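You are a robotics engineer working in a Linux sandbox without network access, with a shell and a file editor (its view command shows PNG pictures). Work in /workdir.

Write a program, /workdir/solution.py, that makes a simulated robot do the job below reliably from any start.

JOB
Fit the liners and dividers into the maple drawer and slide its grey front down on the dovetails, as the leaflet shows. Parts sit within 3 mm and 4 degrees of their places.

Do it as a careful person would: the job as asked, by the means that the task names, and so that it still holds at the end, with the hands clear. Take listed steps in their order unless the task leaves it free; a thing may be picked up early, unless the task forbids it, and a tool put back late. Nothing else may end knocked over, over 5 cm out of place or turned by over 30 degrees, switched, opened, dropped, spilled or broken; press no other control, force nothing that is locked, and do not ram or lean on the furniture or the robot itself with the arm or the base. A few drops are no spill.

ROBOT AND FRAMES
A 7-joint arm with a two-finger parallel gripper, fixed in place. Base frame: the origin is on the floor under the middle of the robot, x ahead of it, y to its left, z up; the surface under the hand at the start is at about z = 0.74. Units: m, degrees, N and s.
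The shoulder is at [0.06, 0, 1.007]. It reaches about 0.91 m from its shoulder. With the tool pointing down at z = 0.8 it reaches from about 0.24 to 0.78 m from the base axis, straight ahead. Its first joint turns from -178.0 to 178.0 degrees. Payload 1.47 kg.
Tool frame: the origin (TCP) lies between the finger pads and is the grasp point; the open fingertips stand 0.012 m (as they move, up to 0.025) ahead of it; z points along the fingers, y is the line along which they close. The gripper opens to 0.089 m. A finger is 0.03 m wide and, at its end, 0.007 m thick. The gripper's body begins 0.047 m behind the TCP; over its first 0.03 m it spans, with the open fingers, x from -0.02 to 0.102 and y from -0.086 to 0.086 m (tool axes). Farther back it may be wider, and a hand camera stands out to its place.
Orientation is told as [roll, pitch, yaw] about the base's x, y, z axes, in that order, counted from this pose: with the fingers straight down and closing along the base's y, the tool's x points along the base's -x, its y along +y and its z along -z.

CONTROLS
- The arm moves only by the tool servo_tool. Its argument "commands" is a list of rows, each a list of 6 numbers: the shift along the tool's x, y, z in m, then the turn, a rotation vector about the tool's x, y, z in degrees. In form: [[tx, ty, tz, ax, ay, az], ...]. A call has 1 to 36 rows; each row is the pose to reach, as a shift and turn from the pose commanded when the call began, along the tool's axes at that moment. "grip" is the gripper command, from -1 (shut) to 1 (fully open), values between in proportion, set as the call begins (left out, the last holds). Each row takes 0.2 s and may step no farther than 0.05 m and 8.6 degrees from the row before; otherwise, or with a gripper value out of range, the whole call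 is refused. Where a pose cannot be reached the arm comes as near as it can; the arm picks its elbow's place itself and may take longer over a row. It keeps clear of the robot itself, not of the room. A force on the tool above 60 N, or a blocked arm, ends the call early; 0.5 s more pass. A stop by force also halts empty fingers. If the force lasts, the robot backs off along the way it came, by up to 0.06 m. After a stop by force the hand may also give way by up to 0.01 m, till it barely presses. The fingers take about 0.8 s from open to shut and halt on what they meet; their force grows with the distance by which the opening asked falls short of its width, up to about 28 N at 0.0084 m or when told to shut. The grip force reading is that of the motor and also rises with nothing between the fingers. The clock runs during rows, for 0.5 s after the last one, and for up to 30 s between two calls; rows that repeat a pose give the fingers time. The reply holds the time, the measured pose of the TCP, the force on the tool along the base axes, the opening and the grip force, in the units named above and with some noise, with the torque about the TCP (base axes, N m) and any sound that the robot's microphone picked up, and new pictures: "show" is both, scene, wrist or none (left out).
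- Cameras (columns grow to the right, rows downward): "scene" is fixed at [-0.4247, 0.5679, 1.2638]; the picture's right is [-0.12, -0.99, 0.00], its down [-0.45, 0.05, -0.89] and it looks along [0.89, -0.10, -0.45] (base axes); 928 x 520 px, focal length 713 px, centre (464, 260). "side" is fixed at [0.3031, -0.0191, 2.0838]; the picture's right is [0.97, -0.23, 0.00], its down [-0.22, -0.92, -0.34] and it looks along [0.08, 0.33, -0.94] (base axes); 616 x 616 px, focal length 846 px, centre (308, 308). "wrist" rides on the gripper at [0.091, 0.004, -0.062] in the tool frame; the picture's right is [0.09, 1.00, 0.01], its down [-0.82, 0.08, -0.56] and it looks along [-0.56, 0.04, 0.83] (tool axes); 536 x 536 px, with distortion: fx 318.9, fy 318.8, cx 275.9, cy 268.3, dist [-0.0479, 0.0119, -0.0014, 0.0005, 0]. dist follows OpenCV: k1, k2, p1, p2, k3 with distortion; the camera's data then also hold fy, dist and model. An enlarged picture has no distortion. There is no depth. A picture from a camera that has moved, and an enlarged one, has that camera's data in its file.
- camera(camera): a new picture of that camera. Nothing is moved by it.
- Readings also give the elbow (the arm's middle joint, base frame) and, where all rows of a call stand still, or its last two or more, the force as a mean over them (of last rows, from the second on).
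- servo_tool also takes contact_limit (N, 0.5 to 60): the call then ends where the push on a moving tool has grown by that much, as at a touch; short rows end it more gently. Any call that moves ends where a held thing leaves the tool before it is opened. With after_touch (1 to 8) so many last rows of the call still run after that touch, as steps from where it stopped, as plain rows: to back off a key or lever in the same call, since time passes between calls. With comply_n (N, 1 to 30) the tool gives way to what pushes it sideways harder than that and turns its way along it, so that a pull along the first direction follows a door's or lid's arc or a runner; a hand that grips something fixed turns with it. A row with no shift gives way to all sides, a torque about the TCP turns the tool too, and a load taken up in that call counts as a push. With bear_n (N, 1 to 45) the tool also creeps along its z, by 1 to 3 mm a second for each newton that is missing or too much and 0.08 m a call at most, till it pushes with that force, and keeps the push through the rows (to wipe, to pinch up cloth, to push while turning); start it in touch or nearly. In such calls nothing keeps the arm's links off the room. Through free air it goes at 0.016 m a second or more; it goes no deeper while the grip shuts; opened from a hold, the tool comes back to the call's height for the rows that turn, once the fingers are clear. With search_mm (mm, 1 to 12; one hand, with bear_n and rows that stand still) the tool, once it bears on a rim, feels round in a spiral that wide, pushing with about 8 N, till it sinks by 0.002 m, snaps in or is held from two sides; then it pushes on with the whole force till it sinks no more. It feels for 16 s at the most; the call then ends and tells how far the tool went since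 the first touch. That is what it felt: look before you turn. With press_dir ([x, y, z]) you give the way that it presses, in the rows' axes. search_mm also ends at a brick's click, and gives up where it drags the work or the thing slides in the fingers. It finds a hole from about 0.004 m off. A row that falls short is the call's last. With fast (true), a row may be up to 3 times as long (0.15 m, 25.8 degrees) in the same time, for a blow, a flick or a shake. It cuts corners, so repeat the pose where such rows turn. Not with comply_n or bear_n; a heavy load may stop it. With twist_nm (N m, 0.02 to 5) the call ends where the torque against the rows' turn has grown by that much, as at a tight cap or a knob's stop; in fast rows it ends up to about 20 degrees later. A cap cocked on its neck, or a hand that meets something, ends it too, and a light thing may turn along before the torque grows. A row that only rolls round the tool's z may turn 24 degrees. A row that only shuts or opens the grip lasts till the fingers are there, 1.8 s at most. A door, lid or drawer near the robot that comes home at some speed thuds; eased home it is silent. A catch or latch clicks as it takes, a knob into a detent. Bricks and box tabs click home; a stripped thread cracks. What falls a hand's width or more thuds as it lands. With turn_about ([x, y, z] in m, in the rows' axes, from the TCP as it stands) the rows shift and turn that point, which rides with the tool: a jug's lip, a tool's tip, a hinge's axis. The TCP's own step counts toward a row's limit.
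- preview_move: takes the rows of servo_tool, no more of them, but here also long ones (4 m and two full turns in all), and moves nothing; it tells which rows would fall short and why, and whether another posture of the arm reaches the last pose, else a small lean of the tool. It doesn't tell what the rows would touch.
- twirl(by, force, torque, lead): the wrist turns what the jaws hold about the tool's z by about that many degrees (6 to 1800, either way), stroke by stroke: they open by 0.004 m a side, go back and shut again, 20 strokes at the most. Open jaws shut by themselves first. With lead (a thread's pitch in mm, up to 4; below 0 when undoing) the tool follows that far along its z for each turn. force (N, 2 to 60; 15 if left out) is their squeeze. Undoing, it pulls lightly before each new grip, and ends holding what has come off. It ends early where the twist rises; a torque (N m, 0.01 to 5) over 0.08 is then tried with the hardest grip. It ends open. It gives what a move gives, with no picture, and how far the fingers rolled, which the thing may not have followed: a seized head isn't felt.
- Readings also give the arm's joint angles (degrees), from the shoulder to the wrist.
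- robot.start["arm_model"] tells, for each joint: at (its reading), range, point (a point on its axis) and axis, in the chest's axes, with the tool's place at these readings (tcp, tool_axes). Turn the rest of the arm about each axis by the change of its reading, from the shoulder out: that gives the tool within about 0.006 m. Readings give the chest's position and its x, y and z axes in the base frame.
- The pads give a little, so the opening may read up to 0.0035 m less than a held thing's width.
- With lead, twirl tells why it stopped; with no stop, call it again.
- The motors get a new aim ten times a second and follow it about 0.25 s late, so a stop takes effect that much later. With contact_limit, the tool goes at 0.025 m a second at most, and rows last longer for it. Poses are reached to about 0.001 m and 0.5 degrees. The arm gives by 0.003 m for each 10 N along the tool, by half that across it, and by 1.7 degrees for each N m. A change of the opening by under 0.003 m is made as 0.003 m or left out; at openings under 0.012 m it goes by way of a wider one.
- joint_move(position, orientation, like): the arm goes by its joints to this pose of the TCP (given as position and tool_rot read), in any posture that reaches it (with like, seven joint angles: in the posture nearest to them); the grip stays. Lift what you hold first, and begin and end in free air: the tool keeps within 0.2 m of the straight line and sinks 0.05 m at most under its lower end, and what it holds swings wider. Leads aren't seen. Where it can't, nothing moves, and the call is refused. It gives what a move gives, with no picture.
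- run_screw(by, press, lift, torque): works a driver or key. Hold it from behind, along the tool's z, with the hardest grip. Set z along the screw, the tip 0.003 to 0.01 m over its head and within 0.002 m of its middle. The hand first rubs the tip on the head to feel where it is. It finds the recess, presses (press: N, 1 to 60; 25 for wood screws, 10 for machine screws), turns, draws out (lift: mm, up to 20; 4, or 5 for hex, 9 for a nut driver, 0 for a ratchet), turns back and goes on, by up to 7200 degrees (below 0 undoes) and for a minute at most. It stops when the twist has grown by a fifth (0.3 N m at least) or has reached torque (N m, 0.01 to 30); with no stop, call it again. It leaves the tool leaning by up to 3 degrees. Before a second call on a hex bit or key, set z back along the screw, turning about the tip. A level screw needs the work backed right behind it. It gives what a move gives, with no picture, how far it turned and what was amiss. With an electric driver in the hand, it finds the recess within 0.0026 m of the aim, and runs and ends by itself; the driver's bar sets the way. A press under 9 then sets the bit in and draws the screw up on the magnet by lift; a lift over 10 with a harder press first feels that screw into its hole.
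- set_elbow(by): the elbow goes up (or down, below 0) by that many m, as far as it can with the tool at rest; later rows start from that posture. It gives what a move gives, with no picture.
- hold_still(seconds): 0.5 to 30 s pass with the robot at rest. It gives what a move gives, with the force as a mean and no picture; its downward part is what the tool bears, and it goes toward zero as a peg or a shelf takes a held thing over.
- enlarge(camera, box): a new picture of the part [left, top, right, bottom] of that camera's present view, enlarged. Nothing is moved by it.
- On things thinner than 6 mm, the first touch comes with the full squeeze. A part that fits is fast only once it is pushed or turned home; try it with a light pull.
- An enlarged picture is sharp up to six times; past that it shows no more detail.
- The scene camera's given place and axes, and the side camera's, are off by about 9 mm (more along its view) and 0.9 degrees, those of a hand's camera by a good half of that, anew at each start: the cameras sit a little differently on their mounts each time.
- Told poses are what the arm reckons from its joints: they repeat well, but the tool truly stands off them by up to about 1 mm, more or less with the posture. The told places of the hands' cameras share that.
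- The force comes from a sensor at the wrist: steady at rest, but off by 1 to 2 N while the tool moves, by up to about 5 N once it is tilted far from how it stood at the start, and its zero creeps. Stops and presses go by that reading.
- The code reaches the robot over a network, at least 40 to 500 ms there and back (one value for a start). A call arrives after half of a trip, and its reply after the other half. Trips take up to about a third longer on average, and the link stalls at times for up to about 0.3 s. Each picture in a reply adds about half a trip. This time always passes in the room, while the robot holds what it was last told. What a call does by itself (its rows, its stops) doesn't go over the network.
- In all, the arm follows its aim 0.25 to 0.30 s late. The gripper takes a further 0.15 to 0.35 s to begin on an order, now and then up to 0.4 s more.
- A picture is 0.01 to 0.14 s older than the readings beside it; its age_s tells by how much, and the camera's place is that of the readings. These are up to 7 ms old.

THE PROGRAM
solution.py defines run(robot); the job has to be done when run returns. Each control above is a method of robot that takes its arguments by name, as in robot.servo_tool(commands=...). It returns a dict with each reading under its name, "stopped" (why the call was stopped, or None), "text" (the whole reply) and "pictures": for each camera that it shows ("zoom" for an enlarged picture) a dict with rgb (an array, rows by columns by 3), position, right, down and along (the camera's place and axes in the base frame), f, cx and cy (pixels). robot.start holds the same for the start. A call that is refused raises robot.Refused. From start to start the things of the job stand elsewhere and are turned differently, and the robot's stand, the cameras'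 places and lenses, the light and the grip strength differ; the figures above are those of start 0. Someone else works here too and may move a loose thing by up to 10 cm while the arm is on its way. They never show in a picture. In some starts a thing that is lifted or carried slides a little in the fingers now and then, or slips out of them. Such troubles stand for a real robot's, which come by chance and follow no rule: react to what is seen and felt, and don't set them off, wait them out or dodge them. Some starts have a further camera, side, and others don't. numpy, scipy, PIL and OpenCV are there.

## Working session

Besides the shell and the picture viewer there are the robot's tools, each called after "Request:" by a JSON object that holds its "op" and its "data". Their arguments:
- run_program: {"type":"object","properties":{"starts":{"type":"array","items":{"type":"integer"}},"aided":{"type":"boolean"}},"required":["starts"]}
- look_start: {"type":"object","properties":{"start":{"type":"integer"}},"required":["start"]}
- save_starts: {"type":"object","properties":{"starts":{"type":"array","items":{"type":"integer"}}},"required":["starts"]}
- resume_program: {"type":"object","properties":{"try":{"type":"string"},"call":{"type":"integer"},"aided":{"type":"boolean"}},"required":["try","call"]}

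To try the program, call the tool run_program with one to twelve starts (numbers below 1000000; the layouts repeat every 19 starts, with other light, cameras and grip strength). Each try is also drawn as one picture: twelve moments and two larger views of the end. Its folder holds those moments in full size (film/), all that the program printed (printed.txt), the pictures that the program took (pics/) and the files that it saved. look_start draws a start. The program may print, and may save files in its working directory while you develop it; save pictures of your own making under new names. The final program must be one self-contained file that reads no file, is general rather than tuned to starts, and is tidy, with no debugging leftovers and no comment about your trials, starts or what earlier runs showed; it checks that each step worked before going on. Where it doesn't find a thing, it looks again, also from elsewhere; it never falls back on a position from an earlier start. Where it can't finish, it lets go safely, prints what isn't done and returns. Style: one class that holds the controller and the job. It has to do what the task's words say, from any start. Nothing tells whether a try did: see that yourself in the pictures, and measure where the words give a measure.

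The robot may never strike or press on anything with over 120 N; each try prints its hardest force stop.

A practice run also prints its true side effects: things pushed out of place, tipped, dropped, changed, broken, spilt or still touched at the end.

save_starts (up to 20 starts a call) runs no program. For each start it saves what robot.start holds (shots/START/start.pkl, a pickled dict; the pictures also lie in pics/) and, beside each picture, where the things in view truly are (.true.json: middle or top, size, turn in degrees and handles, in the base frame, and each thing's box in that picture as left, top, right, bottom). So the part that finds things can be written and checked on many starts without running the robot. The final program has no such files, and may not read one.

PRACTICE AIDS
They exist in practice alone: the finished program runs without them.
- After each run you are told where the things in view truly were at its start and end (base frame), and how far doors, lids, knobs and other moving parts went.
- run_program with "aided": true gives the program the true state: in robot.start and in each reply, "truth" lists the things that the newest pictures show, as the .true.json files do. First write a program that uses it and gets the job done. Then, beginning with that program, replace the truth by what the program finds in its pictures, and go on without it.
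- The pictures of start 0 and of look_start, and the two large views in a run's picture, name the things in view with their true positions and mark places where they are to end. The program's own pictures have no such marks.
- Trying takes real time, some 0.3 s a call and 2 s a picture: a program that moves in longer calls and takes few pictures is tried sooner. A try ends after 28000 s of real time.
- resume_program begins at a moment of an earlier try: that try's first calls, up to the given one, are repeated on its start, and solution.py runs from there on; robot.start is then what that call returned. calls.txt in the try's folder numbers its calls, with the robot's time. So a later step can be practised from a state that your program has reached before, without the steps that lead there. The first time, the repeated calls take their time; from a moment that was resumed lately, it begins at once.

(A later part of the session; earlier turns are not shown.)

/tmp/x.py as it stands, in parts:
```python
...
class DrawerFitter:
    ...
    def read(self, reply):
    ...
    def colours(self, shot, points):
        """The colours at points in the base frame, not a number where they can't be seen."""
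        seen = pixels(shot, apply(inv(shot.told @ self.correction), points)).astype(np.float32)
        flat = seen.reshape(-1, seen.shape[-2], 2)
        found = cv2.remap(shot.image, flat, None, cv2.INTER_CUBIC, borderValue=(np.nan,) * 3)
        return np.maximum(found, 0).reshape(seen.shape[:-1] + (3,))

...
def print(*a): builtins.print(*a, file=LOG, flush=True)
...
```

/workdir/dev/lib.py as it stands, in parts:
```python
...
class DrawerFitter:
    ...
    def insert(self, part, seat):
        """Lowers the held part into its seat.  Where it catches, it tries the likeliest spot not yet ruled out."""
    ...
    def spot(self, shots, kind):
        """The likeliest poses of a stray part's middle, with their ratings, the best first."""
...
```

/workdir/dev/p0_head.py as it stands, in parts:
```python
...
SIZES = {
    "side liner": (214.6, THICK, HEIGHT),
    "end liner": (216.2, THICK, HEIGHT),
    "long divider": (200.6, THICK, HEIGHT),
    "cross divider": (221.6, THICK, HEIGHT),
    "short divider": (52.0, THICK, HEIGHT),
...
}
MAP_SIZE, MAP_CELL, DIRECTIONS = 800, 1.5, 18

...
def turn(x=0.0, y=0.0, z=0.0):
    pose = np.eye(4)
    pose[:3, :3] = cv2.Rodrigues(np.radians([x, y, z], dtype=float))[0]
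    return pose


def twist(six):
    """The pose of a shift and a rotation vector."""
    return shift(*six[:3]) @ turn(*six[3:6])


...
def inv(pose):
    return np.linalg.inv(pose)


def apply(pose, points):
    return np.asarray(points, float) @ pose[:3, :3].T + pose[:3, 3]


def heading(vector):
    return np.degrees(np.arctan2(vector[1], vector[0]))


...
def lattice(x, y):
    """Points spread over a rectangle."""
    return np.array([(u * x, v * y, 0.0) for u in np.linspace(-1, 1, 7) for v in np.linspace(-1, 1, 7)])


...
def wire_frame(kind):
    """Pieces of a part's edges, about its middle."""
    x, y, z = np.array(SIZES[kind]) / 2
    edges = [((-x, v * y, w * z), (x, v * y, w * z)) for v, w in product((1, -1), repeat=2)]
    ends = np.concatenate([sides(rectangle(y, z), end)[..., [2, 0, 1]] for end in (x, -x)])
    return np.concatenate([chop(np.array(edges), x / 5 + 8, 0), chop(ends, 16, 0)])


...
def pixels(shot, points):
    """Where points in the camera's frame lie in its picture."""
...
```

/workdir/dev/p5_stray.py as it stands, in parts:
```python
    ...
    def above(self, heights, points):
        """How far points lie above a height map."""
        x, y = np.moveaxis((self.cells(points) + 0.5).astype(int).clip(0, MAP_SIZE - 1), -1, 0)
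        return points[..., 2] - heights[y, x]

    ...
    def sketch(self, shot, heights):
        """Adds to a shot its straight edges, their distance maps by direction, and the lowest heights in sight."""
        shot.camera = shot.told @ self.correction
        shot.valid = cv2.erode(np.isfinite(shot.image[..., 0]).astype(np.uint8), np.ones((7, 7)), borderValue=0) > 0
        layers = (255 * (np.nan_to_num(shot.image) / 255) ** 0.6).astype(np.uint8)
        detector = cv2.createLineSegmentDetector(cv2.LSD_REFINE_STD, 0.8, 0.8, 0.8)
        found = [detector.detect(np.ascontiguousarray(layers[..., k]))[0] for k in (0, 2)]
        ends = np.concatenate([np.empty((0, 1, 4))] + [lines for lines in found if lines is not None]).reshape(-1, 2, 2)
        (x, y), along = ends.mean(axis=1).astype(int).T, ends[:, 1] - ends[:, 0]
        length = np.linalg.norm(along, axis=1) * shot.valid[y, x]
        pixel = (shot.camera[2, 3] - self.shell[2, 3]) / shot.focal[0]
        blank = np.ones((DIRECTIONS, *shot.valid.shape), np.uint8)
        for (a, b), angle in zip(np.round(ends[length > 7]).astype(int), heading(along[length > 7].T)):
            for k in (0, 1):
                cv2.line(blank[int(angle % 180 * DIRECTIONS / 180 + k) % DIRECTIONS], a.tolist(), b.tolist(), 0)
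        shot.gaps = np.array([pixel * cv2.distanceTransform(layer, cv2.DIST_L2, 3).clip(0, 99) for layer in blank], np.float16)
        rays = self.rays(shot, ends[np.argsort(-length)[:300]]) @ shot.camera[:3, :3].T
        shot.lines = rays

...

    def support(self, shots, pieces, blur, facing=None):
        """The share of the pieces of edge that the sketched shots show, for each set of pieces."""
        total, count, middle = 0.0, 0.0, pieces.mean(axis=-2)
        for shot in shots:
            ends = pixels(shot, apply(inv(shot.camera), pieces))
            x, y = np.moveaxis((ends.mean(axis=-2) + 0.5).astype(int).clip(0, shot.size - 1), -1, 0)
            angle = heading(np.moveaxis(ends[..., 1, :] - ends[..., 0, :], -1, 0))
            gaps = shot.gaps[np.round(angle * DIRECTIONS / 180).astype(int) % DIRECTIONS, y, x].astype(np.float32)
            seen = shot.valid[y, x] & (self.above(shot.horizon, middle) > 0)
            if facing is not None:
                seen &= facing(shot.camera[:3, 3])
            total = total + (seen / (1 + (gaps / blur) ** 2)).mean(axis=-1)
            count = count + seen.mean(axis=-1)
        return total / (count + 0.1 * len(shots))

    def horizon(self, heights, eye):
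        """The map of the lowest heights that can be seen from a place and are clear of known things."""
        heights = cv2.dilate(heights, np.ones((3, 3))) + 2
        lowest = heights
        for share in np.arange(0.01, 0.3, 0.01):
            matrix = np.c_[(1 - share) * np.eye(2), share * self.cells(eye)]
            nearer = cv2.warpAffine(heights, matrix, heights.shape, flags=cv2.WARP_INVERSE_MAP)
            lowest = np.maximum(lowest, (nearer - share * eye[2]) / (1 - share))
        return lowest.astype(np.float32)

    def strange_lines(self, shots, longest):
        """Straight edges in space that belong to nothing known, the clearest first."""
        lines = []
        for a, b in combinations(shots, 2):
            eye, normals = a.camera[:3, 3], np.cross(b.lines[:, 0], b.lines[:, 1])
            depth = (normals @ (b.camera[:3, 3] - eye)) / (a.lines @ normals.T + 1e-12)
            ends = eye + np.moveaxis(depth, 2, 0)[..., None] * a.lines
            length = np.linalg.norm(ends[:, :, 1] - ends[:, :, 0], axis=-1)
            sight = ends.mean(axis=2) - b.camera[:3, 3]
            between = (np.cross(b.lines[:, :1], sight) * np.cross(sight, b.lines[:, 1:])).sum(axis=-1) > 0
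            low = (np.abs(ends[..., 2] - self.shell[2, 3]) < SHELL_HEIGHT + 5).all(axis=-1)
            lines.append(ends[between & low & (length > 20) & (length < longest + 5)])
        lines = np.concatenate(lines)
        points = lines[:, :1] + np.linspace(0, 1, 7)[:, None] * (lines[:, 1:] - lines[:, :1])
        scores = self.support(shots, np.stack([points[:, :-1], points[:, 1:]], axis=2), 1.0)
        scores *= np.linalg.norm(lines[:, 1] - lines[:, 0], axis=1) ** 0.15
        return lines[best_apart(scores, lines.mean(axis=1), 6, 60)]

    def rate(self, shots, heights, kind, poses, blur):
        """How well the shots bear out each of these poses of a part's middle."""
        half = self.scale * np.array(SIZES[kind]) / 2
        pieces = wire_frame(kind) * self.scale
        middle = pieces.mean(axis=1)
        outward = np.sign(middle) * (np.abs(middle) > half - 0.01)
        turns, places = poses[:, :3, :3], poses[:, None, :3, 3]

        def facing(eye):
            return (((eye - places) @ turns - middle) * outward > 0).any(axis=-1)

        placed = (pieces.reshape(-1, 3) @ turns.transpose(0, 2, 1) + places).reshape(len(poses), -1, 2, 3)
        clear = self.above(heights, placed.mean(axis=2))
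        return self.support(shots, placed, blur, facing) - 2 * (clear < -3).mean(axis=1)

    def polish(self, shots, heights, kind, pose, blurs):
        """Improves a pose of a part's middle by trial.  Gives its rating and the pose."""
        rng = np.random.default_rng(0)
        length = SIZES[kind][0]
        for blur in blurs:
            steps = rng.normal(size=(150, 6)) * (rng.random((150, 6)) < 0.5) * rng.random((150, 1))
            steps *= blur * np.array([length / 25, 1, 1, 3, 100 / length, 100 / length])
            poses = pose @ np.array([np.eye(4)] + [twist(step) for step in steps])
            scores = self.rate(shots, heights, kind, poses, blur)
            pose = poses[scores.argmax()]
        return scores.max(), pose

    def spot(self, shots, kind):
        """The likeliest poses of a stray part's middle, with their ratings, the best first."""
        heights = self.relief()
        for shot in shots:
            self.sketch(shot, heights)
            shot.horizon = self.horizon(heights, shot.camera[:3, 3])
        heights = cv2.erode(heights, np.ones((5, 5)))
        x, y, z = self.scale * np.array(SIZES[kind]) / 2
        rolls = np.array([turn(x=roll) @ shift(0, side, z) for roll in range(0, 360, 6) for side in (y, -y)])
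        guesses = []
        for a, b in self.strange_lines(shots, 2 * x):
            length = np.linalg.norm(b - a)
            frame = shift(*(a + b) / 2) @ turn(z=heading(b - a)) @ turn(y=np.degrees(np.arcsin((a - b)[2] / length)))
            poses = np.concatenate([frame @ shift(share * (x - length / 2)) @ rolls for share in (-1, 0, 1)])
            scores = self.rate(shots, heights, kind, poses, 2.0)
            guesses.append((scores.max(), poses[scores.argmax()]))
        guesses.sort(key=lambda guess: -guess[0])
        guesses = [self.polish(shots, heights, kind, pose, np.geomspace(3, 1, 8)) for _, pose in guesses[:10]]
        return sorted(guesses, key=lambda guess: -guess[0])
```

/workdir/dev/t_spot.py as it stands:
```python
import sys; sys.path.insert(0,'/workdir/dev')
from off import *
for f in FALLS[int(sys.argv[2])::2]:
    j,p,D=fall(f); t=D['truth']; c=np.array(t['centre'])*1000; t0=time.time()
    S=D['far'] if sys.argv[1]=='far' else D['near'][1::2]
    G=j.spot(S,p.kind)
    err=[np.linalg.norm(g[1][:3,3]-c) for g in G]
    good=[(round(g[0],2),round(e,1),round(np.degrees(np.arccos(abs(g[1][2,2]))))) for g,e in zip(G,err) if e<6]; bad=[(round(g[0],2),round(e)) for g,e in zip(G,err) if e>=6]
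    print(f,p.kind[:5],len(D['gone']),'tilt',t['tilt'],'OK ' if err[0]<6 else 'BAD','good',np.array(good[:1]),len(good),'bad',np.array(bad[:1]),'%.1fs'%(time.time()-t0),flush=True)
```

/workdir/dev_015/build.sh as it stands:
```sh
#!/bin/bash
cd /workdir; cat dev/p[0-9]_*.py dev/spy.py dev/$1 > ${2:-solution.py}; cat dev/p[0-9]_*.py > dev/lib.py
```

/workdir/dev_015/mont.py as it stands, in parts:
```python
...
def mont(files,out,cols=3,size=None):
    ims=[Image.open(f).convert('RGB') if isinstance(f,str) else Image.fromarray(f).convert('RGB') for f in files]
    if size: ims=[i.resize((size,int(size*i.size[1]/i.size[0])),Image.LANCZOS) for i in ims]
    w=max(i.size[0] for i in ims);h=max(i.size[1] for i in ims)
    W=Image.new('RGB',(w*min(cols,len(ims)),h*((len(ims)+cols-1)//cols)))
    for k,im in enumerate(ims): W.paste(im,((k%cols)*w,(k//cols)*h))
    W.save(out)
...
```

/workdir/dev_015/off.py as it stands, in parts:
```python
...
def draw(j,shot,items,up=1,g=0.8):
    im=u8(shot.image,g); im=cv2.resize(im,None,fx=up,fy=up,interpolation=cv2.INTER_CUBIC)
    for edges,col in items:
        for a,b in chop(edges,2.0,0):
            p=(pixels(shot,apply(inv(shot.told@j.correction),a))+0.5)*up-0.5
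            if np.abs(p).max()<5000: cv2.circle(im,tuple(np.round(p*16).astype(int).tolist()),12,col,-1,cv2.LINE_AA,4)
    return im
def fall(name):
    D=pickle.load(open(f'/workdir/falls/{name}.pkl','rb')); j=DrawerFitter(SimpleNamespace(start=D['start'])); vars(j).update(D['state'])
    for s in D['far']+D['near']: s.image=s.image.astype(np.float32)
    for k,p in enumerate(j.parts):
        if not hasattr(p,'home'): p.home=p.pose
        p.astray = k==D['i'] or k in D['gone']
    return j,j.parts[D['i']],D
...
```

View /tmp/a.png

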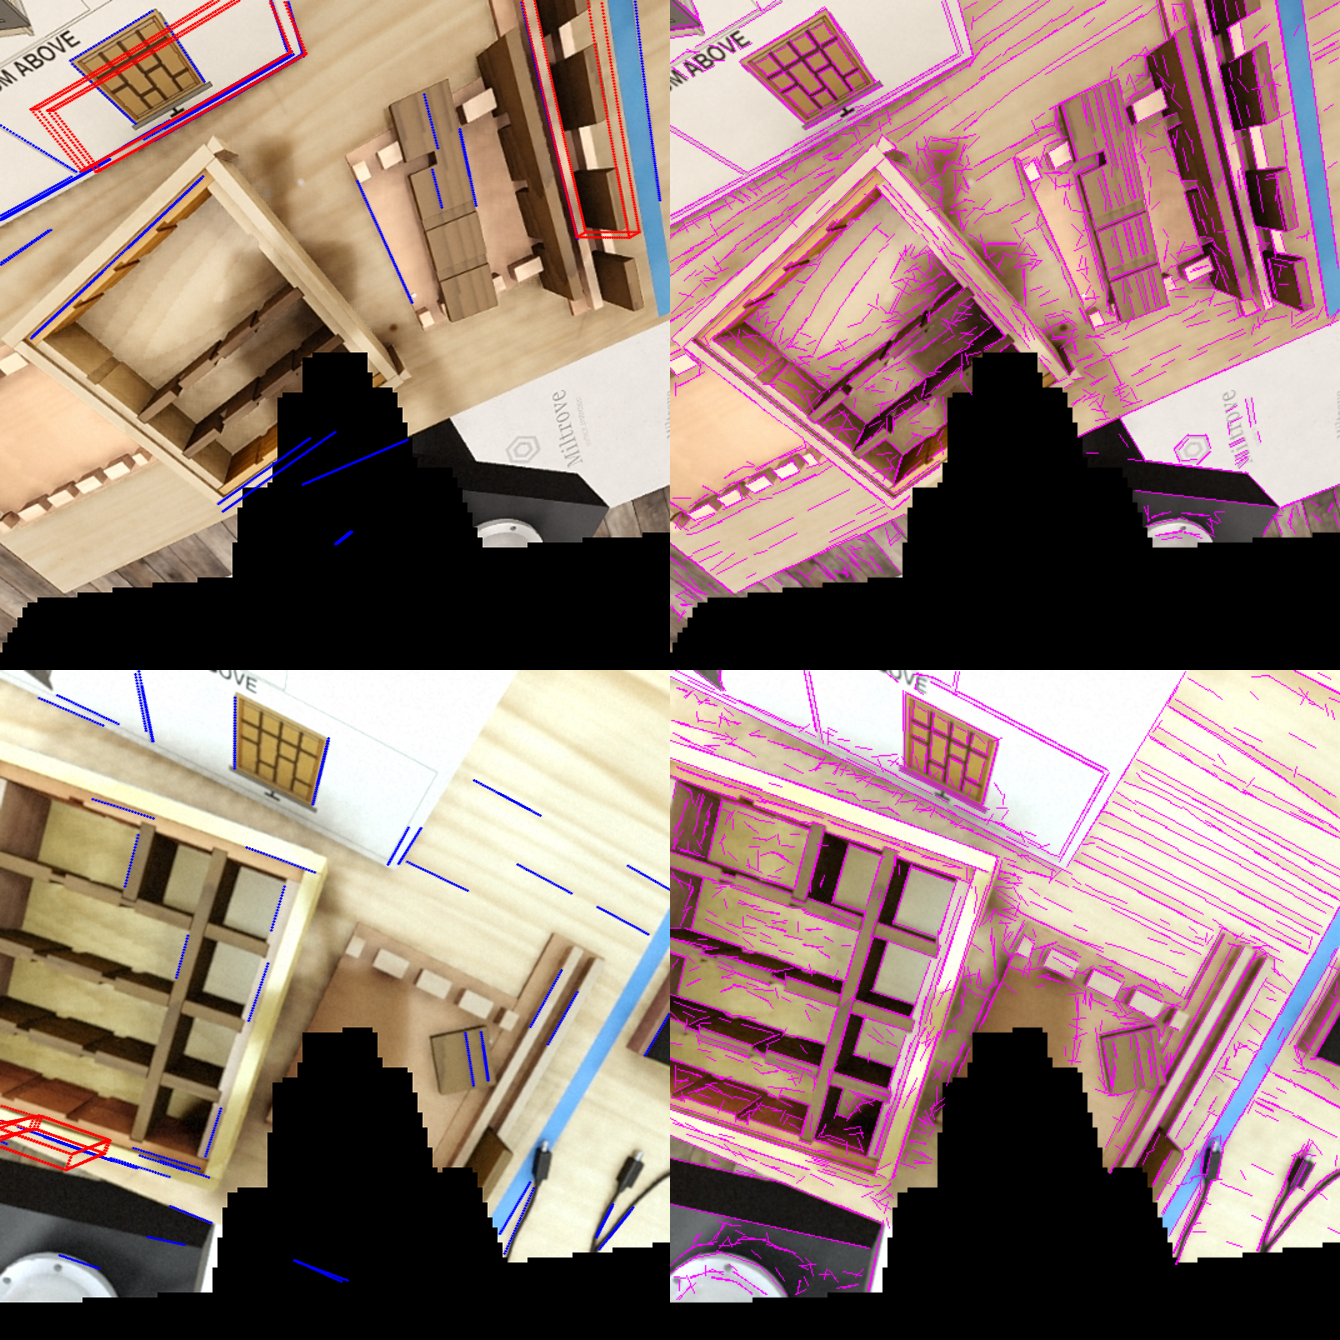

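```bash
cd /workdir; python3 - <<'E'
p='/workdir/dev/p5_stray.py'; s=open(p).read()
s=s.replace('''        length = np.linalg.norm(along, axis=1) * shot.valid[y, x]
''','''        length = np.linalg.norm(along, axis=1)
        spots = ends[:, :1] + np.linspace(0, 1, 9)[:, None] * along[:, None]
        across = (2 * along[:, ::-1] * (1, -1) / length[:, None])[:, None]
        left, right = (np.log(cv2.remap(shot.image, np.float32(spots + side), None, cv2.INTER_LINEAR).mean(axis=1) + 20)
                       for side in (across, -across))
        length *= shot.valid[y, x] & (np.abs(left - right).max(axis=1) > CONTRAST)
''')
s=s.replace("ends[np.argsort(-length)[:300]]","ends[np.argsort(-length)[:min(400, np.count_nonzero(length))]]")
s=s.replace('''        return self.support(shots, placed, blur, facing) - 2 * (clear < -3).mean(axis=1)
''','''        return self.support(shots, placed, blur, facing) - 2 * (clear < -3).mean(axis=1)

    def plainness(self, shots, kind, pose):
        """The share of a part's faces that has one even colour in the shots, were it at this pose."""
        half = self.scale * np.array(SIZES[kind]) / 2
        total, count = 0.0, 1e-6
        for shot, axis in product(shots, (1, 2)):
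            eye = apply(inv(pose), shot.camera[:3, 3])
            face = lattice(half[0] - 3, half[3 - axis] - 3) + (0, 0, np.sign(eye[axis]) * half[axis])
            points = apply(pose, face[:, [0, 3 - axis, axis]])
            light = np.log(self.colours(shot, points) + 20)
            light = light[np.isfinite(light[:, 0]) & (self.above(shot.horizon, points) > 0)]
            if len(light):
                weight = half[3 - axis] * abs(eye[axis]) / np.linalg.norm(eye)
                total += weight * np.sum(1 / (1 + (np.abs(light - np.median(light, axis=0)).max(axis=1) / 0.2) ** 2))
                count += weight * len(light)
        return total / count
''')
s=s.replace('''for _, pose in guesses[:10]]
''','''for _, pose in guesses[:24]]
        guesses = [(score * self.plainness(shots, kind, pose), pose, score) for score, pose in guesses]
''')
open(p,'w').write(s)
p='/workdir/dev/p0_head.py'; s=open(p).read()
s=s.replace("MAP_SIZE, MAP_CELL, DIRECTIONS = 800, 1.5, 18","MAP_SIZE, MAP_CELL, DIRECTIONS, CONTRAST = 800, 1.5, 18, 0.14")
open(p,'w').write(s)
p='/workdir/dev/t_spot.py'; s=open(p).read()
s=s.replace("(round(g[0],2),round(e","(round(g[0],2),round(g[2],2),round(e").replace("'bad',np.array(bad[:1]),","'bad',np.array(bad[:1]),apply(inv(j.bench),G[0][1][:3,3]).round(),")
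open(p,'w').write(s)
E
cat > /tmp/ts.sh <<'E'
cd /workdir; dev/build.sh tail_a.py /tmp/x.py
export OMP_NUM_THREADS=1; (python3 dev/${2:-t_spot.py} $1 0 > /tmp/o0 2>&1 & python3 dev/${2:-t_spot.py} $1 1 > /tmp/o1 2>&1; wait); sort /tmp/o0 /tmp/o1
E
bash /tmp/ts.sh far
```

```text
013_21_0 short 0 tilt 0 BAD good [] 0 bad [[  0.37   0.39 218.  ]] [ 213. -465.  -25.] 5.6s
013_24_0 long  0 tilt 25 BAD good [[ 0.4   0.65  1.5  23.  ]] 8 bad [[  0.41   0.46 162.  ]] [  24. -302.  -15.] 7.4s
014_19_0 long  0 tilt 90 BAD good [[ 0.34  0.63  2.3  87.  ]] 8 bad [[  0.37   0.51 406.  ]] [-15. 365.  20.] 7.1s
014_19_1 cross 1 tilt 55 BAD good [] 0 bad [[  0.34   0.4  207.  ]] [147. -17. -31.] 7.2s
014_19_2 short 2 tilt 90 OK  good [[ 0.39  0.43  4.3  76.  ]] 1 bad [[  0.36   0.43 384.  ]] [  25. -411.  -46.] 5.1s
014_22_0 long  0 tilt 3 OK  good [[0.44 0.6  0.9  2.  ]] 1 bad [[  0.39   0.49 287.  ]] [-30. -57.  18.] 7.5s
014_22_1 cross 1 tilt 49 BAD good [[ 0.27  0.45  3.5  52.  ]] 2 bad [[  0.32   0.49 164.  ]] [-54. -54.  20.] 7.4s
014_22_2 short 2 tilt 90 OK  good [[ 0.42  0.51  3.6  77.  ]] 1 bad [[  0.34   0.45 329.  ]] [ 230. -243.  -46.] 6.1s
014_25_0 short 0 tilt 90 BAD good [] 0 bad [[  0.47   0.5  398.  ]] [ 40. 109.  38.] 6.2s
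014_26_0 side  0 tilt 139 BAD good [[ 0.2   0.47  1.3  43.  ]] 1 bad [[ 0.49  0.63 65.  ]] [-30. 231. -22.] 7.5s
014_27_0 long  0 tilt 90 OK  good [[ 0.4   0.51  1.8  88.  ]] 1 bad [[  0.4    0.47 259.  ]] [ -14. -242.  -27.] 7.3s
014_27_1 cross 1 tilt 78 OK  good [[ 0.47  0.65  2.7  79.  ]] 15 bad [[  0.32   0.44 298.  ]] [ -40. -286.  -25.] 7.6s
014_27_2 short 2 tilt 0 BAD good [] 0 bad [[  0.44   0.55 259.  ]] [-123. -275.  -25.] 5.7s
014_28_0 cross 0 tilt 4 BAD good [] 0 bad [[  0.37   0.45 328.  ]] [ 195. -176.  -41.] 7.3s
014_28_1 short 1 tilt 90 BAD good [[ 0.34  0.42  3.8  89.  ]] 1 bad [[  0.35   0.44 523.  ]] [-75. -33.  13.] 5.6s
014_30_0 long  0 tilt 90 BAD good [[ 0.42  0.56  0.6  88.  ]] 3 bad [[  0.45   0.51 144.  ]] [ 84.  40. -12.] 7.7s
014_30_1 cross 1 tilt 80 OK  good [[ 0.42  0.6   2.6  80.  ]] 3 bad [[  0.3    0.43 191.  ]] [  3. 205. -22.] 8.1s
014_30_2 short 2 tilt 66 OK  good [[ 0.4   0.51  3.4  67.  ]] 3 bad [[  0.34   0.42 486.  ]] [ 119. -345.  -31.] 5.7s
014_35_0 long  0 tilt 0 OK  good [[0.39 0.63 1.6  2.  ]] 2 bad [[  0.33   0.43 304.  ]] [  9. 175. -30.] 7.5s
014_35_1 cross 1 tilt 0 OK  good [[0.45 0.67 3.2  0.  ]] 5 bad [[  0.35   0.47 178.  ]] [ 11. 301.  -9.] 7.5s
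014_35_2 short 2 tilt 82 BAD good [] 0 bad [[  0.35   0.37 228.  ]] [ 291. -417.  -37.] 5.5s
014_36_0 long  0 tilt 100 OK  good [[ 0.49  0.61  1.2  77.  ]] 4 bad [[  0.4    0.46 190.  ]] [ -18. -101.   10.] 7.7s
014_36_1 cross 1 tilt 90 BAD good [] 0 bad [[  0.35   0.42 411.  ]] [ 219. -182.   39.] 7.6s
014_36_2 short 2 tilt 91 BAD good [] 0 bad [[  0.38   0.44 188.  ]] [ 394. -238.  -25.] 5.9s
014_37_0 side  0 tilt 0 OK  good [[0.39 0.56 1.1  3.  ]] 5 bad [[  0.38   0.48 298.  ]] [  9. 235. -23.] 7.9s
014_8_0 short 0 tilt 90 OK  good [[ 0.43  0.49  1.9  88.  ]] 4 bad [[  0.38   0.39 265.  ]] [ -62. -287.  -41.] 6.0s
014_9_0 short 0 tilt 0 BAD good [] 0 bad [[  0.41   0.51 439.  ]] [  78. -390.   59.] 5.9s
```

```bash
cd /workdir; bash /tmp/ts.sh near | cut -c1-110
```

```text
013_21_0 short 0 tilt 0 OK  good [[0.63 0.7  1.   0.  ]] 2 bad [[ 0.52  0.56 87.  ]] [  25. -354.  -23.] 4.2s
013_24_0 long  0 tilt 25 OK  good [[ 0.49  0.78  0.8  25.  ]] 6 bad [[ 0.36  0.64 54.  ]] [   2. -142.  -29.] 
014_19_0 long  0 tilt 90 BAD good [[ 0.39  0.73  2.   90.  ]] 8 bad [[  0.4    0.55 110.  ]] [ -25. -146.   16
014_19_1 cross 1 tilt 55 OK  good [[ 0.35  0.71  1.4  55.  ]] 5 bad [[  0.33   0.47 203.  ]] [-25.  95.   1.] 
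014_19_2 short 2 tilt 90 OK  good [[ 0.59  0.7   3.4  87.  ]] 10 bad [[ 0.39  0.62 78.  ]] [  25. -410.  -48.]
014_22_0 long  0 tilt 3 OK  good [[0.47 0.78 0.6  3.  ]] 3 bad [[  0.43   0.55 131.  ]] [-29. -57.  19.] 5.2s
014_22_1 cross 1 tilt 49 OK  good [[ 0.46  0.76  0.4  48.  ]] 16 bad [[  0.35   0.54 111.  ]] [ -19. -208.  -2
014_22_2 short 2 tilt 90 OK  good [[ 0.58  0.73  2.1  90.  ]] 7 bad [[ 0.27  0.34 53.  ]] [ 229. -242.  -47.] 
014_25_0 short 0 tilt 90 OK  good [[ 0.53  0.67  0.7  90.  ]] 5 bad [[ 0.45  0.64 71.  ]] [  22. -279.  -43.] 
014_26_0 side  0 tilt 139 BAD good [[ 0.26  0.67  1.8  42.  ]] 1 bad [[  0.28   0.47 121.  ]] [-43. 261.  43.]
014_27_0 long  0 tilt 90 OK  good [[ 0.5   0.75  1.1  89.  ]] 5 bad [[ 0.41  0.65 55.  ]] [ -14. -242.  -27.] 
014_27_1 cross 1 tilt 78 BAD good [[ 0.43  0.77  1.7  80.  ]] 10 bad [[  0.44   0.57 105.  ]] [ -22. -385.    
014_27_2 short 2 tilt 0 OK  good [[0.53 0.69 1.7  5.  ]] 4 bad [[ 0.5   0.54 79.  ]] [-107.  -15.  -20.] 4.2s
014_28_0 cross 0 tilt 4 OK  good [[0.43 0.69 2.9  4.  ]] 4 bad [[ 0.15  0.53 21.  ]] [-73.   2.  18.] 5.5s
014_28_1 short 1 tilt 90 OK  good [[ 0.54  0.67  5.2  89.  ]] 5 bad [[ 0.36  0.42 60.  ]] [ 367. -310.  -52.] 
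014_30_0 long  0 tilt 90 OK  good [[ 0.43  0.76  0.8  89.  ]] 5 bad [[  0.32   0.53 114.  ]] [  5. 159. -27.] 
014_30_1 cross 1 tilt 80 OK  good [[ 0.5   0.78  1.5  80.  ]] 5 bad [[ 0.37  0.6  58.  ]] [  2. 205. -22.] 5.4
014_30_2 short 2 tilt 66 OK  good [[ 0.67  0.8   0.5  67.  ]] 13 bad [[ 0.43  0.51 78.  ]] [ 119. -347.  -34.]
014_35_0 long  0 tilt 0 OK  good [[0.47 0.74 1.5  1.  ]] 2 bad [[  0.45   0.54 169.  ]] [  8. 176. -30.] 5.4s
014_35_1 cross 1 tilt 0 OK  good [[0.4  0.69 2.7  2.  ]] 1 bad [[  0.29   0.5  125.  ]] [ 10. 301.  -9.] 5.5s
014_35_2 short 2 tilt 82 OK  good [[ 0.68  0.79  1.8  81.  ]] 8 bad [[ 0.39  0.55 80.  ]] [ 133. -254.  -48.] 
014_36_0 long  0 tilt 100 OK  good [[ 0.59  0.76  0.2  80.  ]] 5 bad [[ 0.43  0.61 54.  ]] [ -18. -101.   11.]
014_36_1 cross 1 tilt 90 OK  good [[ 0.43  0.72  1.3  89.  ]] 8 bad [[ 0.33  0.57 60.  ]] [-10. 152. -36.] 5.5
014_36_2 short 2 tilt 91 BAD good [[ 0.46  0.61  5.8  89.  ]] 7 bad [[0.48 0.63 6.  ]] [ 222. -170.  -48.] 3.8
014_37_0 side  0 tilt 0 OK  good [[0.37 0.71 0.7  1.  ]] 2 bad [[  0.23   0.48 103.  ]] [  9. 234. -24.] 5.5s
014_8_0 short 0 tilt 90 OK  good [[ 0.67  0.77  1.5  89.  ]] 8 bad [[ 0.49  0.59 75.  ]] [ -62. -288.  -43.] 3
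014_9_0 short 0 tilt 0 BAD good [] 0 bad [[  0.46   0.59 100.  ]] [-105.   46.   35.] 4.0s
```

```bash
cd /workdir; python3 - <<'E'
p='/workdir/dev/p5_stray.py'; s=open(p).read()
a=s.index("    def plainness"); b=s.index("    def polish")
s=s[:a]+s[b:]
s=s.replace("        guesses = [(score * self.plainness(shots, kind, pose), pose, score) for score, pose in guesses]\n","")
a=s.index("    def support"); b=s.index("    def horizon")
s=s[:a]+'''    def support(self, shots, pieces, blur, facing=lambda eye: 1.0):
        """In what share of the sketched shots each piece of edge shows, and in what share it should."""
        total, count, middle = 0.0, 0.0, pieces.mean(axis=-2)
        for shot in shots:
            ends = pixels(shot, apply(inv(shot.camera), pieces))
            x, y = np.moveaxis((ends.mean(axis=-2) + 0.5).astype(int).clip(0, shot.size - 1), -1, 0)
            angle = heading(np.moveaxis(ends[..., 1, :] - ends[..., 0, :], -1, 0))
            gaps = shot.gaps[np.round(angle * DIRECTIONS / 180).astype(int) % DIRECTIONS, y, x].astype(np.float32)
            due = facing(shot.camera[:3, 3]) * (self.above(shot.horizon, middle) > 0)
            total = total + due * shot.valid[y, x] * np.exp(-0.5 * (gaps / blur) ** 2)
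            count = count + due * np.maximum(shot.valid[y, x], 0.2)
        return total / len(shots), count / len(shots)

'''+s[b:]
s=s.replace('''        scores = self.support(shots, np.stack([points[:, :-1], points[:, 1:]], axis=2), 1.0)
        scores *= np.linalg.norm(lines[:, 1] - lines[:, 0], axis=1) ** 0.15
''','''        total, count = self.support(shots, np.stack([points[:, :-1], points[:, 1:]], axis=2), 0.8)
        scores = total.sum(axis=1) / (count.sum(axis=1) + 2) * np.linalg.norm(lines[:, 1] - lines[:, 0], axis=1) ** 0.1
''')
s=s.replace('''            return (((eye - places) @ turns - middle) * outward > 0).any(axis=-1)
''','''            """An edge between two faces that are both in sight counts for less."""
            return np.array([0, 1, 0.4])[(((eye - places) @ turns - middle) * outward > 0).sum(axis=-1)]
''')
s=s.replace('''        return self.support(shots, placed, blur, facing) - 2 * (clear < -3).mean(axis=1)
''','''        total, count = self.support(shots, placed, blur, facing)
        rims = np.array([outward[:, axis] == way for axis, way in product((0, 2), (1, -1))], float).T
        rims /= rims.sum(axis=0)
        shares = (total @ rims + 0.02) / (count @ rims + 0.04)
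        afloat = np.clip(clear.min(axis=1) - 6, 0, 20)
        return np.exp(np.log(shares).mean(axis=1)) - 2 * (clear < -3).mean(axis=1) - 0.02 * afloat
''')
s=s.replace("np.geomspace(3, 1, 8)","np.geomspace(3, 0.8, 10)").replace("for share in (-1, 0, 1)]","for share in np.linspace(-1, 1, 3 + int((2 * x - length) / 25))]")
open(p,'w').write(s)
p='/workdir/dev/t_spot.py'; s=open(p).read()
s=s.replace("round(g[2],2),","").replace("S=D['far'] if sys.argv[1]=='far' else D['near'][1::2]","S={'far':D['far'],'near':D['near'][1::2],'wide':D['near'][::2]}[sys.argv[1]]").replace("apply(inv(j.bench),G[0][1][:3,3]).round(),","")
s=s.replace("'good',np.array(good[:1]),len(good),'bad',np.array(bad[:1])","'good',*np.ravel(good[:1]),len(good),'bad',*np.ravel(bad[:1])")
open(p,'w').write(s)
E
bash /tmp/ts.sh near > /tmp/n; bash /tmp/ts.sh far | cut -d' ' -f6- | sed 's/.*\(OK\|BAD\)/\1/' > /tmp/f; paste /tmp/n /tmp/f
```

```text
013_21_0 short 0 tilt 0 OK  good 0.72 2.3 0.0 5 bad 0.56 7.0 4.6s	BAD good 0 bad 0.54 476.0 6.8s
013_24_0 long  0 tilt 25 OK  good 0.92 1.4 25.0 10 bad 0.54 10.0 9.3s	OK  good 0.72 1.1 24.0 13 bad 0.42 156.0 11.9s
014_19_0 long  0 tilt 90 OK  good 0.77 2.0 90.0 12 bad 0.63 48.0 9.4s	OK  good 0.67 2.3 86.0 8 bad 0.64 420.0 12.0s
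014_19_1 cross 1 tilt 55 OK  good 0.77 1.4 54.0 13 bad 0.56 160.0 9.6s	BAD good 0.39 4.3 64.0 3 bad 0.52 132.0 12.6s
014_19_2 short 2 tilt 90 OK  good 0.76 3.7 88.0 12 bad 0.66 6.0 4.6s	BAD good 0 bad 0.58 475.0 6.6s
014_22_0 long  0 tilt 3 OK  good 0.76 1.3 3.0 5 bad 0.6 31.0 9.0s	OK  good 0.57 1.9 5.0 4 bad 0.44 37.0 12.1s
014_22_1 cross 1 tilt 49 OK  good 0.87 0.4 48.0 18 bad 0.51 9.0 9.5s	OK  good 0.61 0.6 50.0 8 bad 0.39 257.0 13.0s
014_22_2 short 2 tilt 90 OK  good 0.88 0.8 90.0 7 bad 0.55 6.0 4.2s	OK  good 0.53 2.7 79.0 2 bad 0.53 176.0 6.8s
014_25_0 short 0 tilt 90 OK  good 0.82 1.3 89.0 7 bad 0.54 71.0 5.0s	BAD good 0 bad 0.49 305.0 6.7s
014_26_0 side  0 tilt 139 OK  good 0.82 0.9 41.0 10 bad 0.45 51.0 9.9s	BAD good 0.52 1.8 41.0 4 bad 0.6 109.0 12.4s
014_27_0 long  0 tilt 90 OK  good 0.82 1.7 90.0 11 bad 0.56 85.0 9.3s	OK  good 0.56 1.7 85.0 6 bad 0.38 238.0 12.3s
014_27_1 cross 1 tilt 78 OK  good 0.73 1.9 76.0 11 bad 0.5 56.0 9.8s	OK  good 0.52 3.2 77.0 8 bad 0.45 283.0 12.9s
014_27_2 short 2 tilt 0 OK  good 0.78 2.1 0.0 6 bad 0.61 9.0 4.7s	BAD good 0 bad 0.52 85.0 7.3s
014_28_0 cross 0 tilt 4 OK  good 0.75 2.3 4.0 7 bad 0.61 29.0 9.0s	BAD good 0.36 4.6 3.0 1 bad 0.39 24.0 12.0s
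014_28_1 short 1 tilt 90 OK  good 0.81 4.2 88.0 8 bad 0.41 27.0 2.4s	BAD good 0 bad 0.35 205.0 6.7s
014_30_0 long  0 tilt 90 OK  good 0.7 2.4 79.0 6 bad 0.59 6.0 8.4s	BAD good 0.51 2.1 84.0 2 bad 0.52 242.0 11.9s
014_30_1 cross 1 tilt 80 OK  good 0.71 2.1 80.0 8 bad 0.51 101.0 9.2s	BAD good 0.5 2.7 79.0 7 bad 0.54 257.0 11.3s
014_30_2 short 2 tilt 66 OK  good 0.91 0.7 67.0 15 bad 0.5 56.0 4.8s	BAD good 0.47 4.2 89.0 4 bad 0.48 6.0 7.2s
014_35_0 long  0 tilt 0 OK  good 0.83 1.1 1.0 16 bad 0.49 7.0 9.0s	OK  good 0.7 2.2 1.0 6 bad 0.46 291.0 11.6s
014_35_1 cross 1 tilt 0 OK  good 0.78 2.1 1.0 15 bad 0.49 9.0 9.9s	OK  good 0.75 3.0 1.0 7 bad 0.42 26.0 12.6s
014_35_2 short 2 tilt 82 OK  good 0.89 1.7 82.0 12 bad 0.47 57.0 4.8s	OK  good 0.62 1.5 87.0 5 bad 0.41 185.0 6.6s
014_36_0 long  0 tilt 100 OK  good 0.88 0.7 80.0 8 bad 0.61 126.0 9.2s	OK  good 0.64 0.8 79.0 6 bad 0.5 221.0 11.3s
014_36_1 cross 1 tilt 90 OK  good 0.8 1.6 88.0 10 bad 0.54 178.0 9.4s	OK  good 0.61 1.9 87.0 1 bad 0.52 216.0 12.2s
014_36_2 short 2 tilt 91 BAD good 0.67 5.8 89.0 7 bad 0.7 7.0 4.4s	BAD good 0.4 1.8 83.0 1 bad 0.4 143.0 6.6s
014_37_0 side  0 tilt 0 OK  good 0.7 0.4 2.0 8 bad 0.43 49.0 9.9s	OK  good 0.55 2.3 0.0 8 bad 0.41 6.0 12.1s
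014_8_0 short 0 tilt 90 OK  good 0.89 1.3 90.0 8 bad 0.5 9.0 4.5s	OK  good 0.5 2.2 89.0 5 bad 0.44 179.0 6.6s
014_9_0 short 0 tilt 0 BAD good 0 bad 0.69 25.0 5.0s	BAD good 0 bad 0.46 356.0 6.6s
```

```bash
cd /workdir; python3 - <<'E'
p='/workdir/dev/p5_stray.py'; s=open(p).read()
a=s.index("    def polish"); b=s.index("    def spot")
s=s[:a]+'''    def polish(self, shots, heights, kind, pose, blurs):
        """Improves a pose of a part's middle by rounds of trials.  Gives its rating and the pose."""
        rng, length = np.random.default_rng(0), SIZES[kind][0]
        spread = np.diag([length / 40, 0.6, 0.6, 2, 80 / length, 80 / length]) ** 2 * blurs[0] ** 2
        for blur in blurs:
            steps = rng.multivariate_normal(np.zeros(6), spread, 100)
            scores = self.rate(shots, heights, kind, pose @ np.array([twist(step) for step in steps]), blur)
            best = steps[np.argsort(-scores)[:12]]
            pose, spread = pose @ twist(best.mean(axis=0)), (spread + best.T @ best / len(best)) / 2
        return self.rate(shots, heights, kind, pose[None], blurs[-1])[0], pose

'''+s[b:]
s=s.replace('''        guesses = [self.polish(shots, heights, kind, pose, np.geomspace(3, 0.8, 10)) for _, pose in guesses[:24]]
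''','''        guesses = [self.polish(shots, heights, kind, pose, np.geomspace(2.5, 0.8, 12)) for _, pose in guesses[:20]]
        guesses.sort(key=lambda guess: -guess[0])
        guesses += [self.polish(shots, heights, kind, pose @ turn(y=quarter), np.geomspace(2, 0.8, 20))
                    for _, pose in guesses[:3] for quarter in ((0, 90) if x < 2 * z else (0,))]
''')
open(p,'w').write(s)
E
bash /tmp/ts.sh near > /tmp/n; bash /tmp/ts.sh wide | cut -d' ' -f6- | sed 's/.*\(OK\|BAD\)/\1/' > /tmp/f; paste /tmp/n /tmp/f
```

```text
013_21_0 short 0 tilt 0 OK  good 0.72 2.3 0.0 12 bad 0.47 16.0 4.8s	OK  good 0.64 3.0 2.0 6 bad 0.56 362.0 4.7s
013_24_0 long  0 tilt 25 OK  good 0.92 1.4 25.0 13 bad 0.48 54.0 8.4s	OK  good 0.76 1.5 26.0 8 bad 0.43 191.0 7.8s
014_19_0 long  0 tilt 90 OK  good 0.77 1.8 90.0 14 bad 0.63 48.0 9.2s	OK  good 0.65 1.7 89.0 16 bad 0.56 48.0 7.7s
014_19_1 cross 1 tilt 55 OK  good 0.75 1.4 54.0 15 bad 0.54 159.0 9.3s	OK  good 0.54 0.4 54.0 6 bad 0.48 57.0 8.4s
014_19_2 short 2 tilt 90 OK  good 0.78 3.4 88.0 18 bad 0.58 8.0 4.7s	OK  good 0.66 3.4 83.0 11 bad 0.62 9.0 4.6s
014_22_0 long  0 tilt 3 OK  good 0.76 0.8 3.0 8 bad 0.57 31.0 8.4s	OK  good 0.66 0.8 4.0 7 bad 0.51 35.0 7.9s
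014_22_1 cross 1 tilt 49 OK  good 0.87 0.5 48.0 20 bad 0.55 8.0 8.9s	OK  good 0.74 0.7 48.0 9 bad 0.46 236.0 8.8s
014_22_2 short 2 tilt 90 OK  good 0.88 0.7 90.0 13 bad 0.41 26.0 4.1s	OK  good 0.69 1.6 89.0 20 bad 0.51 139.0 4.8s
014_25_0 short 0 tilt 90 OK  good 0.82 1.3 90.0 13 bad 0.45 60.0 4.6s	OK  good 0.72 1.4 88.0 12 bad 0.37 67.0 4.8s
014_26_0 side  0 tilt 139 OK  good 0.82 0.8 41.0 12 bad 0.52 103.0 8.8s	OK  good 0.64 1.3 41.0 12 bad 0.57 65.0 8.5s
014_27_0 long  0 tilt 90 OK  good 0.81 1.6 89.0 14 bad 0.54 85.0 8.7s	OK  good 0.59 1.3 90.0 14 bad 0.54 85.0 8.2s
014_27_1 cross 1 tilt 78 OK  good 0.73 1.5 77.0 14 bad 0.5 55.0 9.0s	OK  good 0.58 2.3 79.0 12 bad 0.47 74.0 8.5s
014_27_2 short 2 tilt 0 OK  good 0.79 2.1 1.0 12 bad 0.6 8.0 4.8s	OK  good 0.68 4.0 90.0 6 bad 0.6 10.0 4.6s
014_28_0 cross 0 tilt 4 OK  good 0.75 2.4 4.0 9 bad 0.59 29.0 8.8s	OK  good 0.59 2.7 5.0 2 bad 0.54 29.0 8.0s
014_28_1 short 1 tilt 90 OK  good 0.81 4.4 88.0 14 bad 0.42 27.0 2.8s	OK  good 0.63 3.4 87.0 23 bad 0.43 24.0 3.6s
014_30_0 long  0 tilt 90 OK  good 0.71 1.1 79.0 8 bad 0.52 43.0 8.5s	OK  good 0.61 1.6 76.0 9 bad 0.54 87.0 7.4s
014_30_1 cross 1 tilt 80 OK  good 0.73 1.6 79.0 10 bad 0.49 47.0 8.5s	OK  good 0.7 1.8 79.0 13 bad 0.5 271.0 7.8s
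014_30_2 short 2 tilt 66 OK  good 0.91 0.8 66.0 21 bad 0.5 55.0 4.6s	OK  good 0.58 1.5 67.0 14 bad 0.44 8.0 4.3s
014_35_0 long  0 tilt 0 OK  good 0.82 1.3 1.0 18 bad 0.46 7.0 8.7s	OK  good 0.79 1.5 1.0 7 bad 0.45 166.0 7.7s
014_35_1 cross 1 tilt 0 OK  good 0.77 2.1 1.0 14 bad 0.51 9.0 9.6s	OK  good 0.76 2.5 1.0 17 bad 0.5 52.0 8.5s
014_35_2 short 2 tilt 82 OK  good 0.89 1.9 82.0 19 bad 0.54 46.0 4.8s	OK  good 0.76 2.1 80.0 20 bad 0.46 108.0 4.5s
014_36_0 long  0 tilt 100 OK  good 0.88 0.7 80.0 11 bad 0.58 126.0 8.4s	OK  good 0.74 1.0 80.0 14 bad 0.41 194.0 7.6s
014_36_1 cross 1 tilt 90 OK  good 0.81 1.5 88.0 12 bad 0.46 179.0 8.8s	OK  good 0.71 1.5 89.0 7 bad 0.47 217.0 8.0s
014_36_2 short 2 tilt 91 BAD good 0.48 5.1 84.0 8 bad 0.71 7.0 4.4s	OK  good 0.63 5.8 88.0 14 bad 0.51 270.0 4.7s
014_37_0 side  0 tilt 0 OK  good 0.69 1.7 1.0 11 bad 0.41 45.0 9.2s	OK  good 0.65 0.8 1.0 10 bad 0.47 17.0 8.3s
014_8_0 short 0 tilt 90 OK  good 0.89 1.6 90.0 14 bad 0.49 9.0 4.4s	OK  good 0.64 1.5 90.0 14 bad 0.5 6.0 4.7s
014_9_0 short 0 tilt 0 BAD good 0 bad 0.73 27.0 5.2s	BAD good 0 bad 0.6 141.0 4.9s
```

```bash
cd /workdir; cat > dev/v_spot.py <<'E'
import sys; sys.path.insert(0,'/workdir/dev')
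from off import *
ims=[]
for f in sys.argv[1:]:
    j,p,D=fall(f); t=D['truth']; c=np.array(t['centre'])*1000
    S=D['near'][1::2]
    G=j.spot(S,p.kind); print(f,G[0][0],G[0][1][:3,3]-c,t,j.scale)
    for s in S[:4]: ims.append(draw(j,s,[(apply(g[1],wire_frame(p.kind)*j.scale),(255,0,0)) for g in G[:1]],1))
mont(ims,'/tmp/a.png',4,380)
E
python3 dev/v_spot.py 014_36_2 014_9_0 014_30_0 014_19_2
```

```text
014_36_2 0.7138030965423713 [-1.52  5.32 -4.58] {'name': 'short divider', 'centre': [0.492, 0.582, 0.753], 'size': [0.051, 0.009, 0.047], 'yaw': -49.0, 'tilt': 91, 'foot_top_z': [0.746, 0.76]} 0.9843149697911084
014_9_0 0.7305441334717871 [-17.62  -4.23 -20.04] {'name': 'short divider', 'centre': [0.451, 0.064, 0.77], 'size': [0.053, 0.01, 0.049], 'yaw': 87.0, 'tilt': 0, 'foot_top_z': [0.745, 0.794]} 1.027569363862014
014_30_0 0.7068971699846675 [ 0.18  0.16 -1.11] {'name': 'long divider', 'centre': [0.278, 0.456, 0.755], 'size': [0.193, 0.009, 0.046], 'yaw': 43.0, 'tilt': 90, 'foot_top_z': [0.751, 0.76]} 0.9624770328764827
014_19_2 0.778058049416626 [-1.77  1.81  2.3 ] {'name': 'short divider', 'centre': [0.713, 0.166, 0.745], 'size': [0.053, 0.01, 0.049], 'yaw': 37.0, 'tilt': 90, 'foot_top_z': [0.741, 0.75]} 1.0254721583021764
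```

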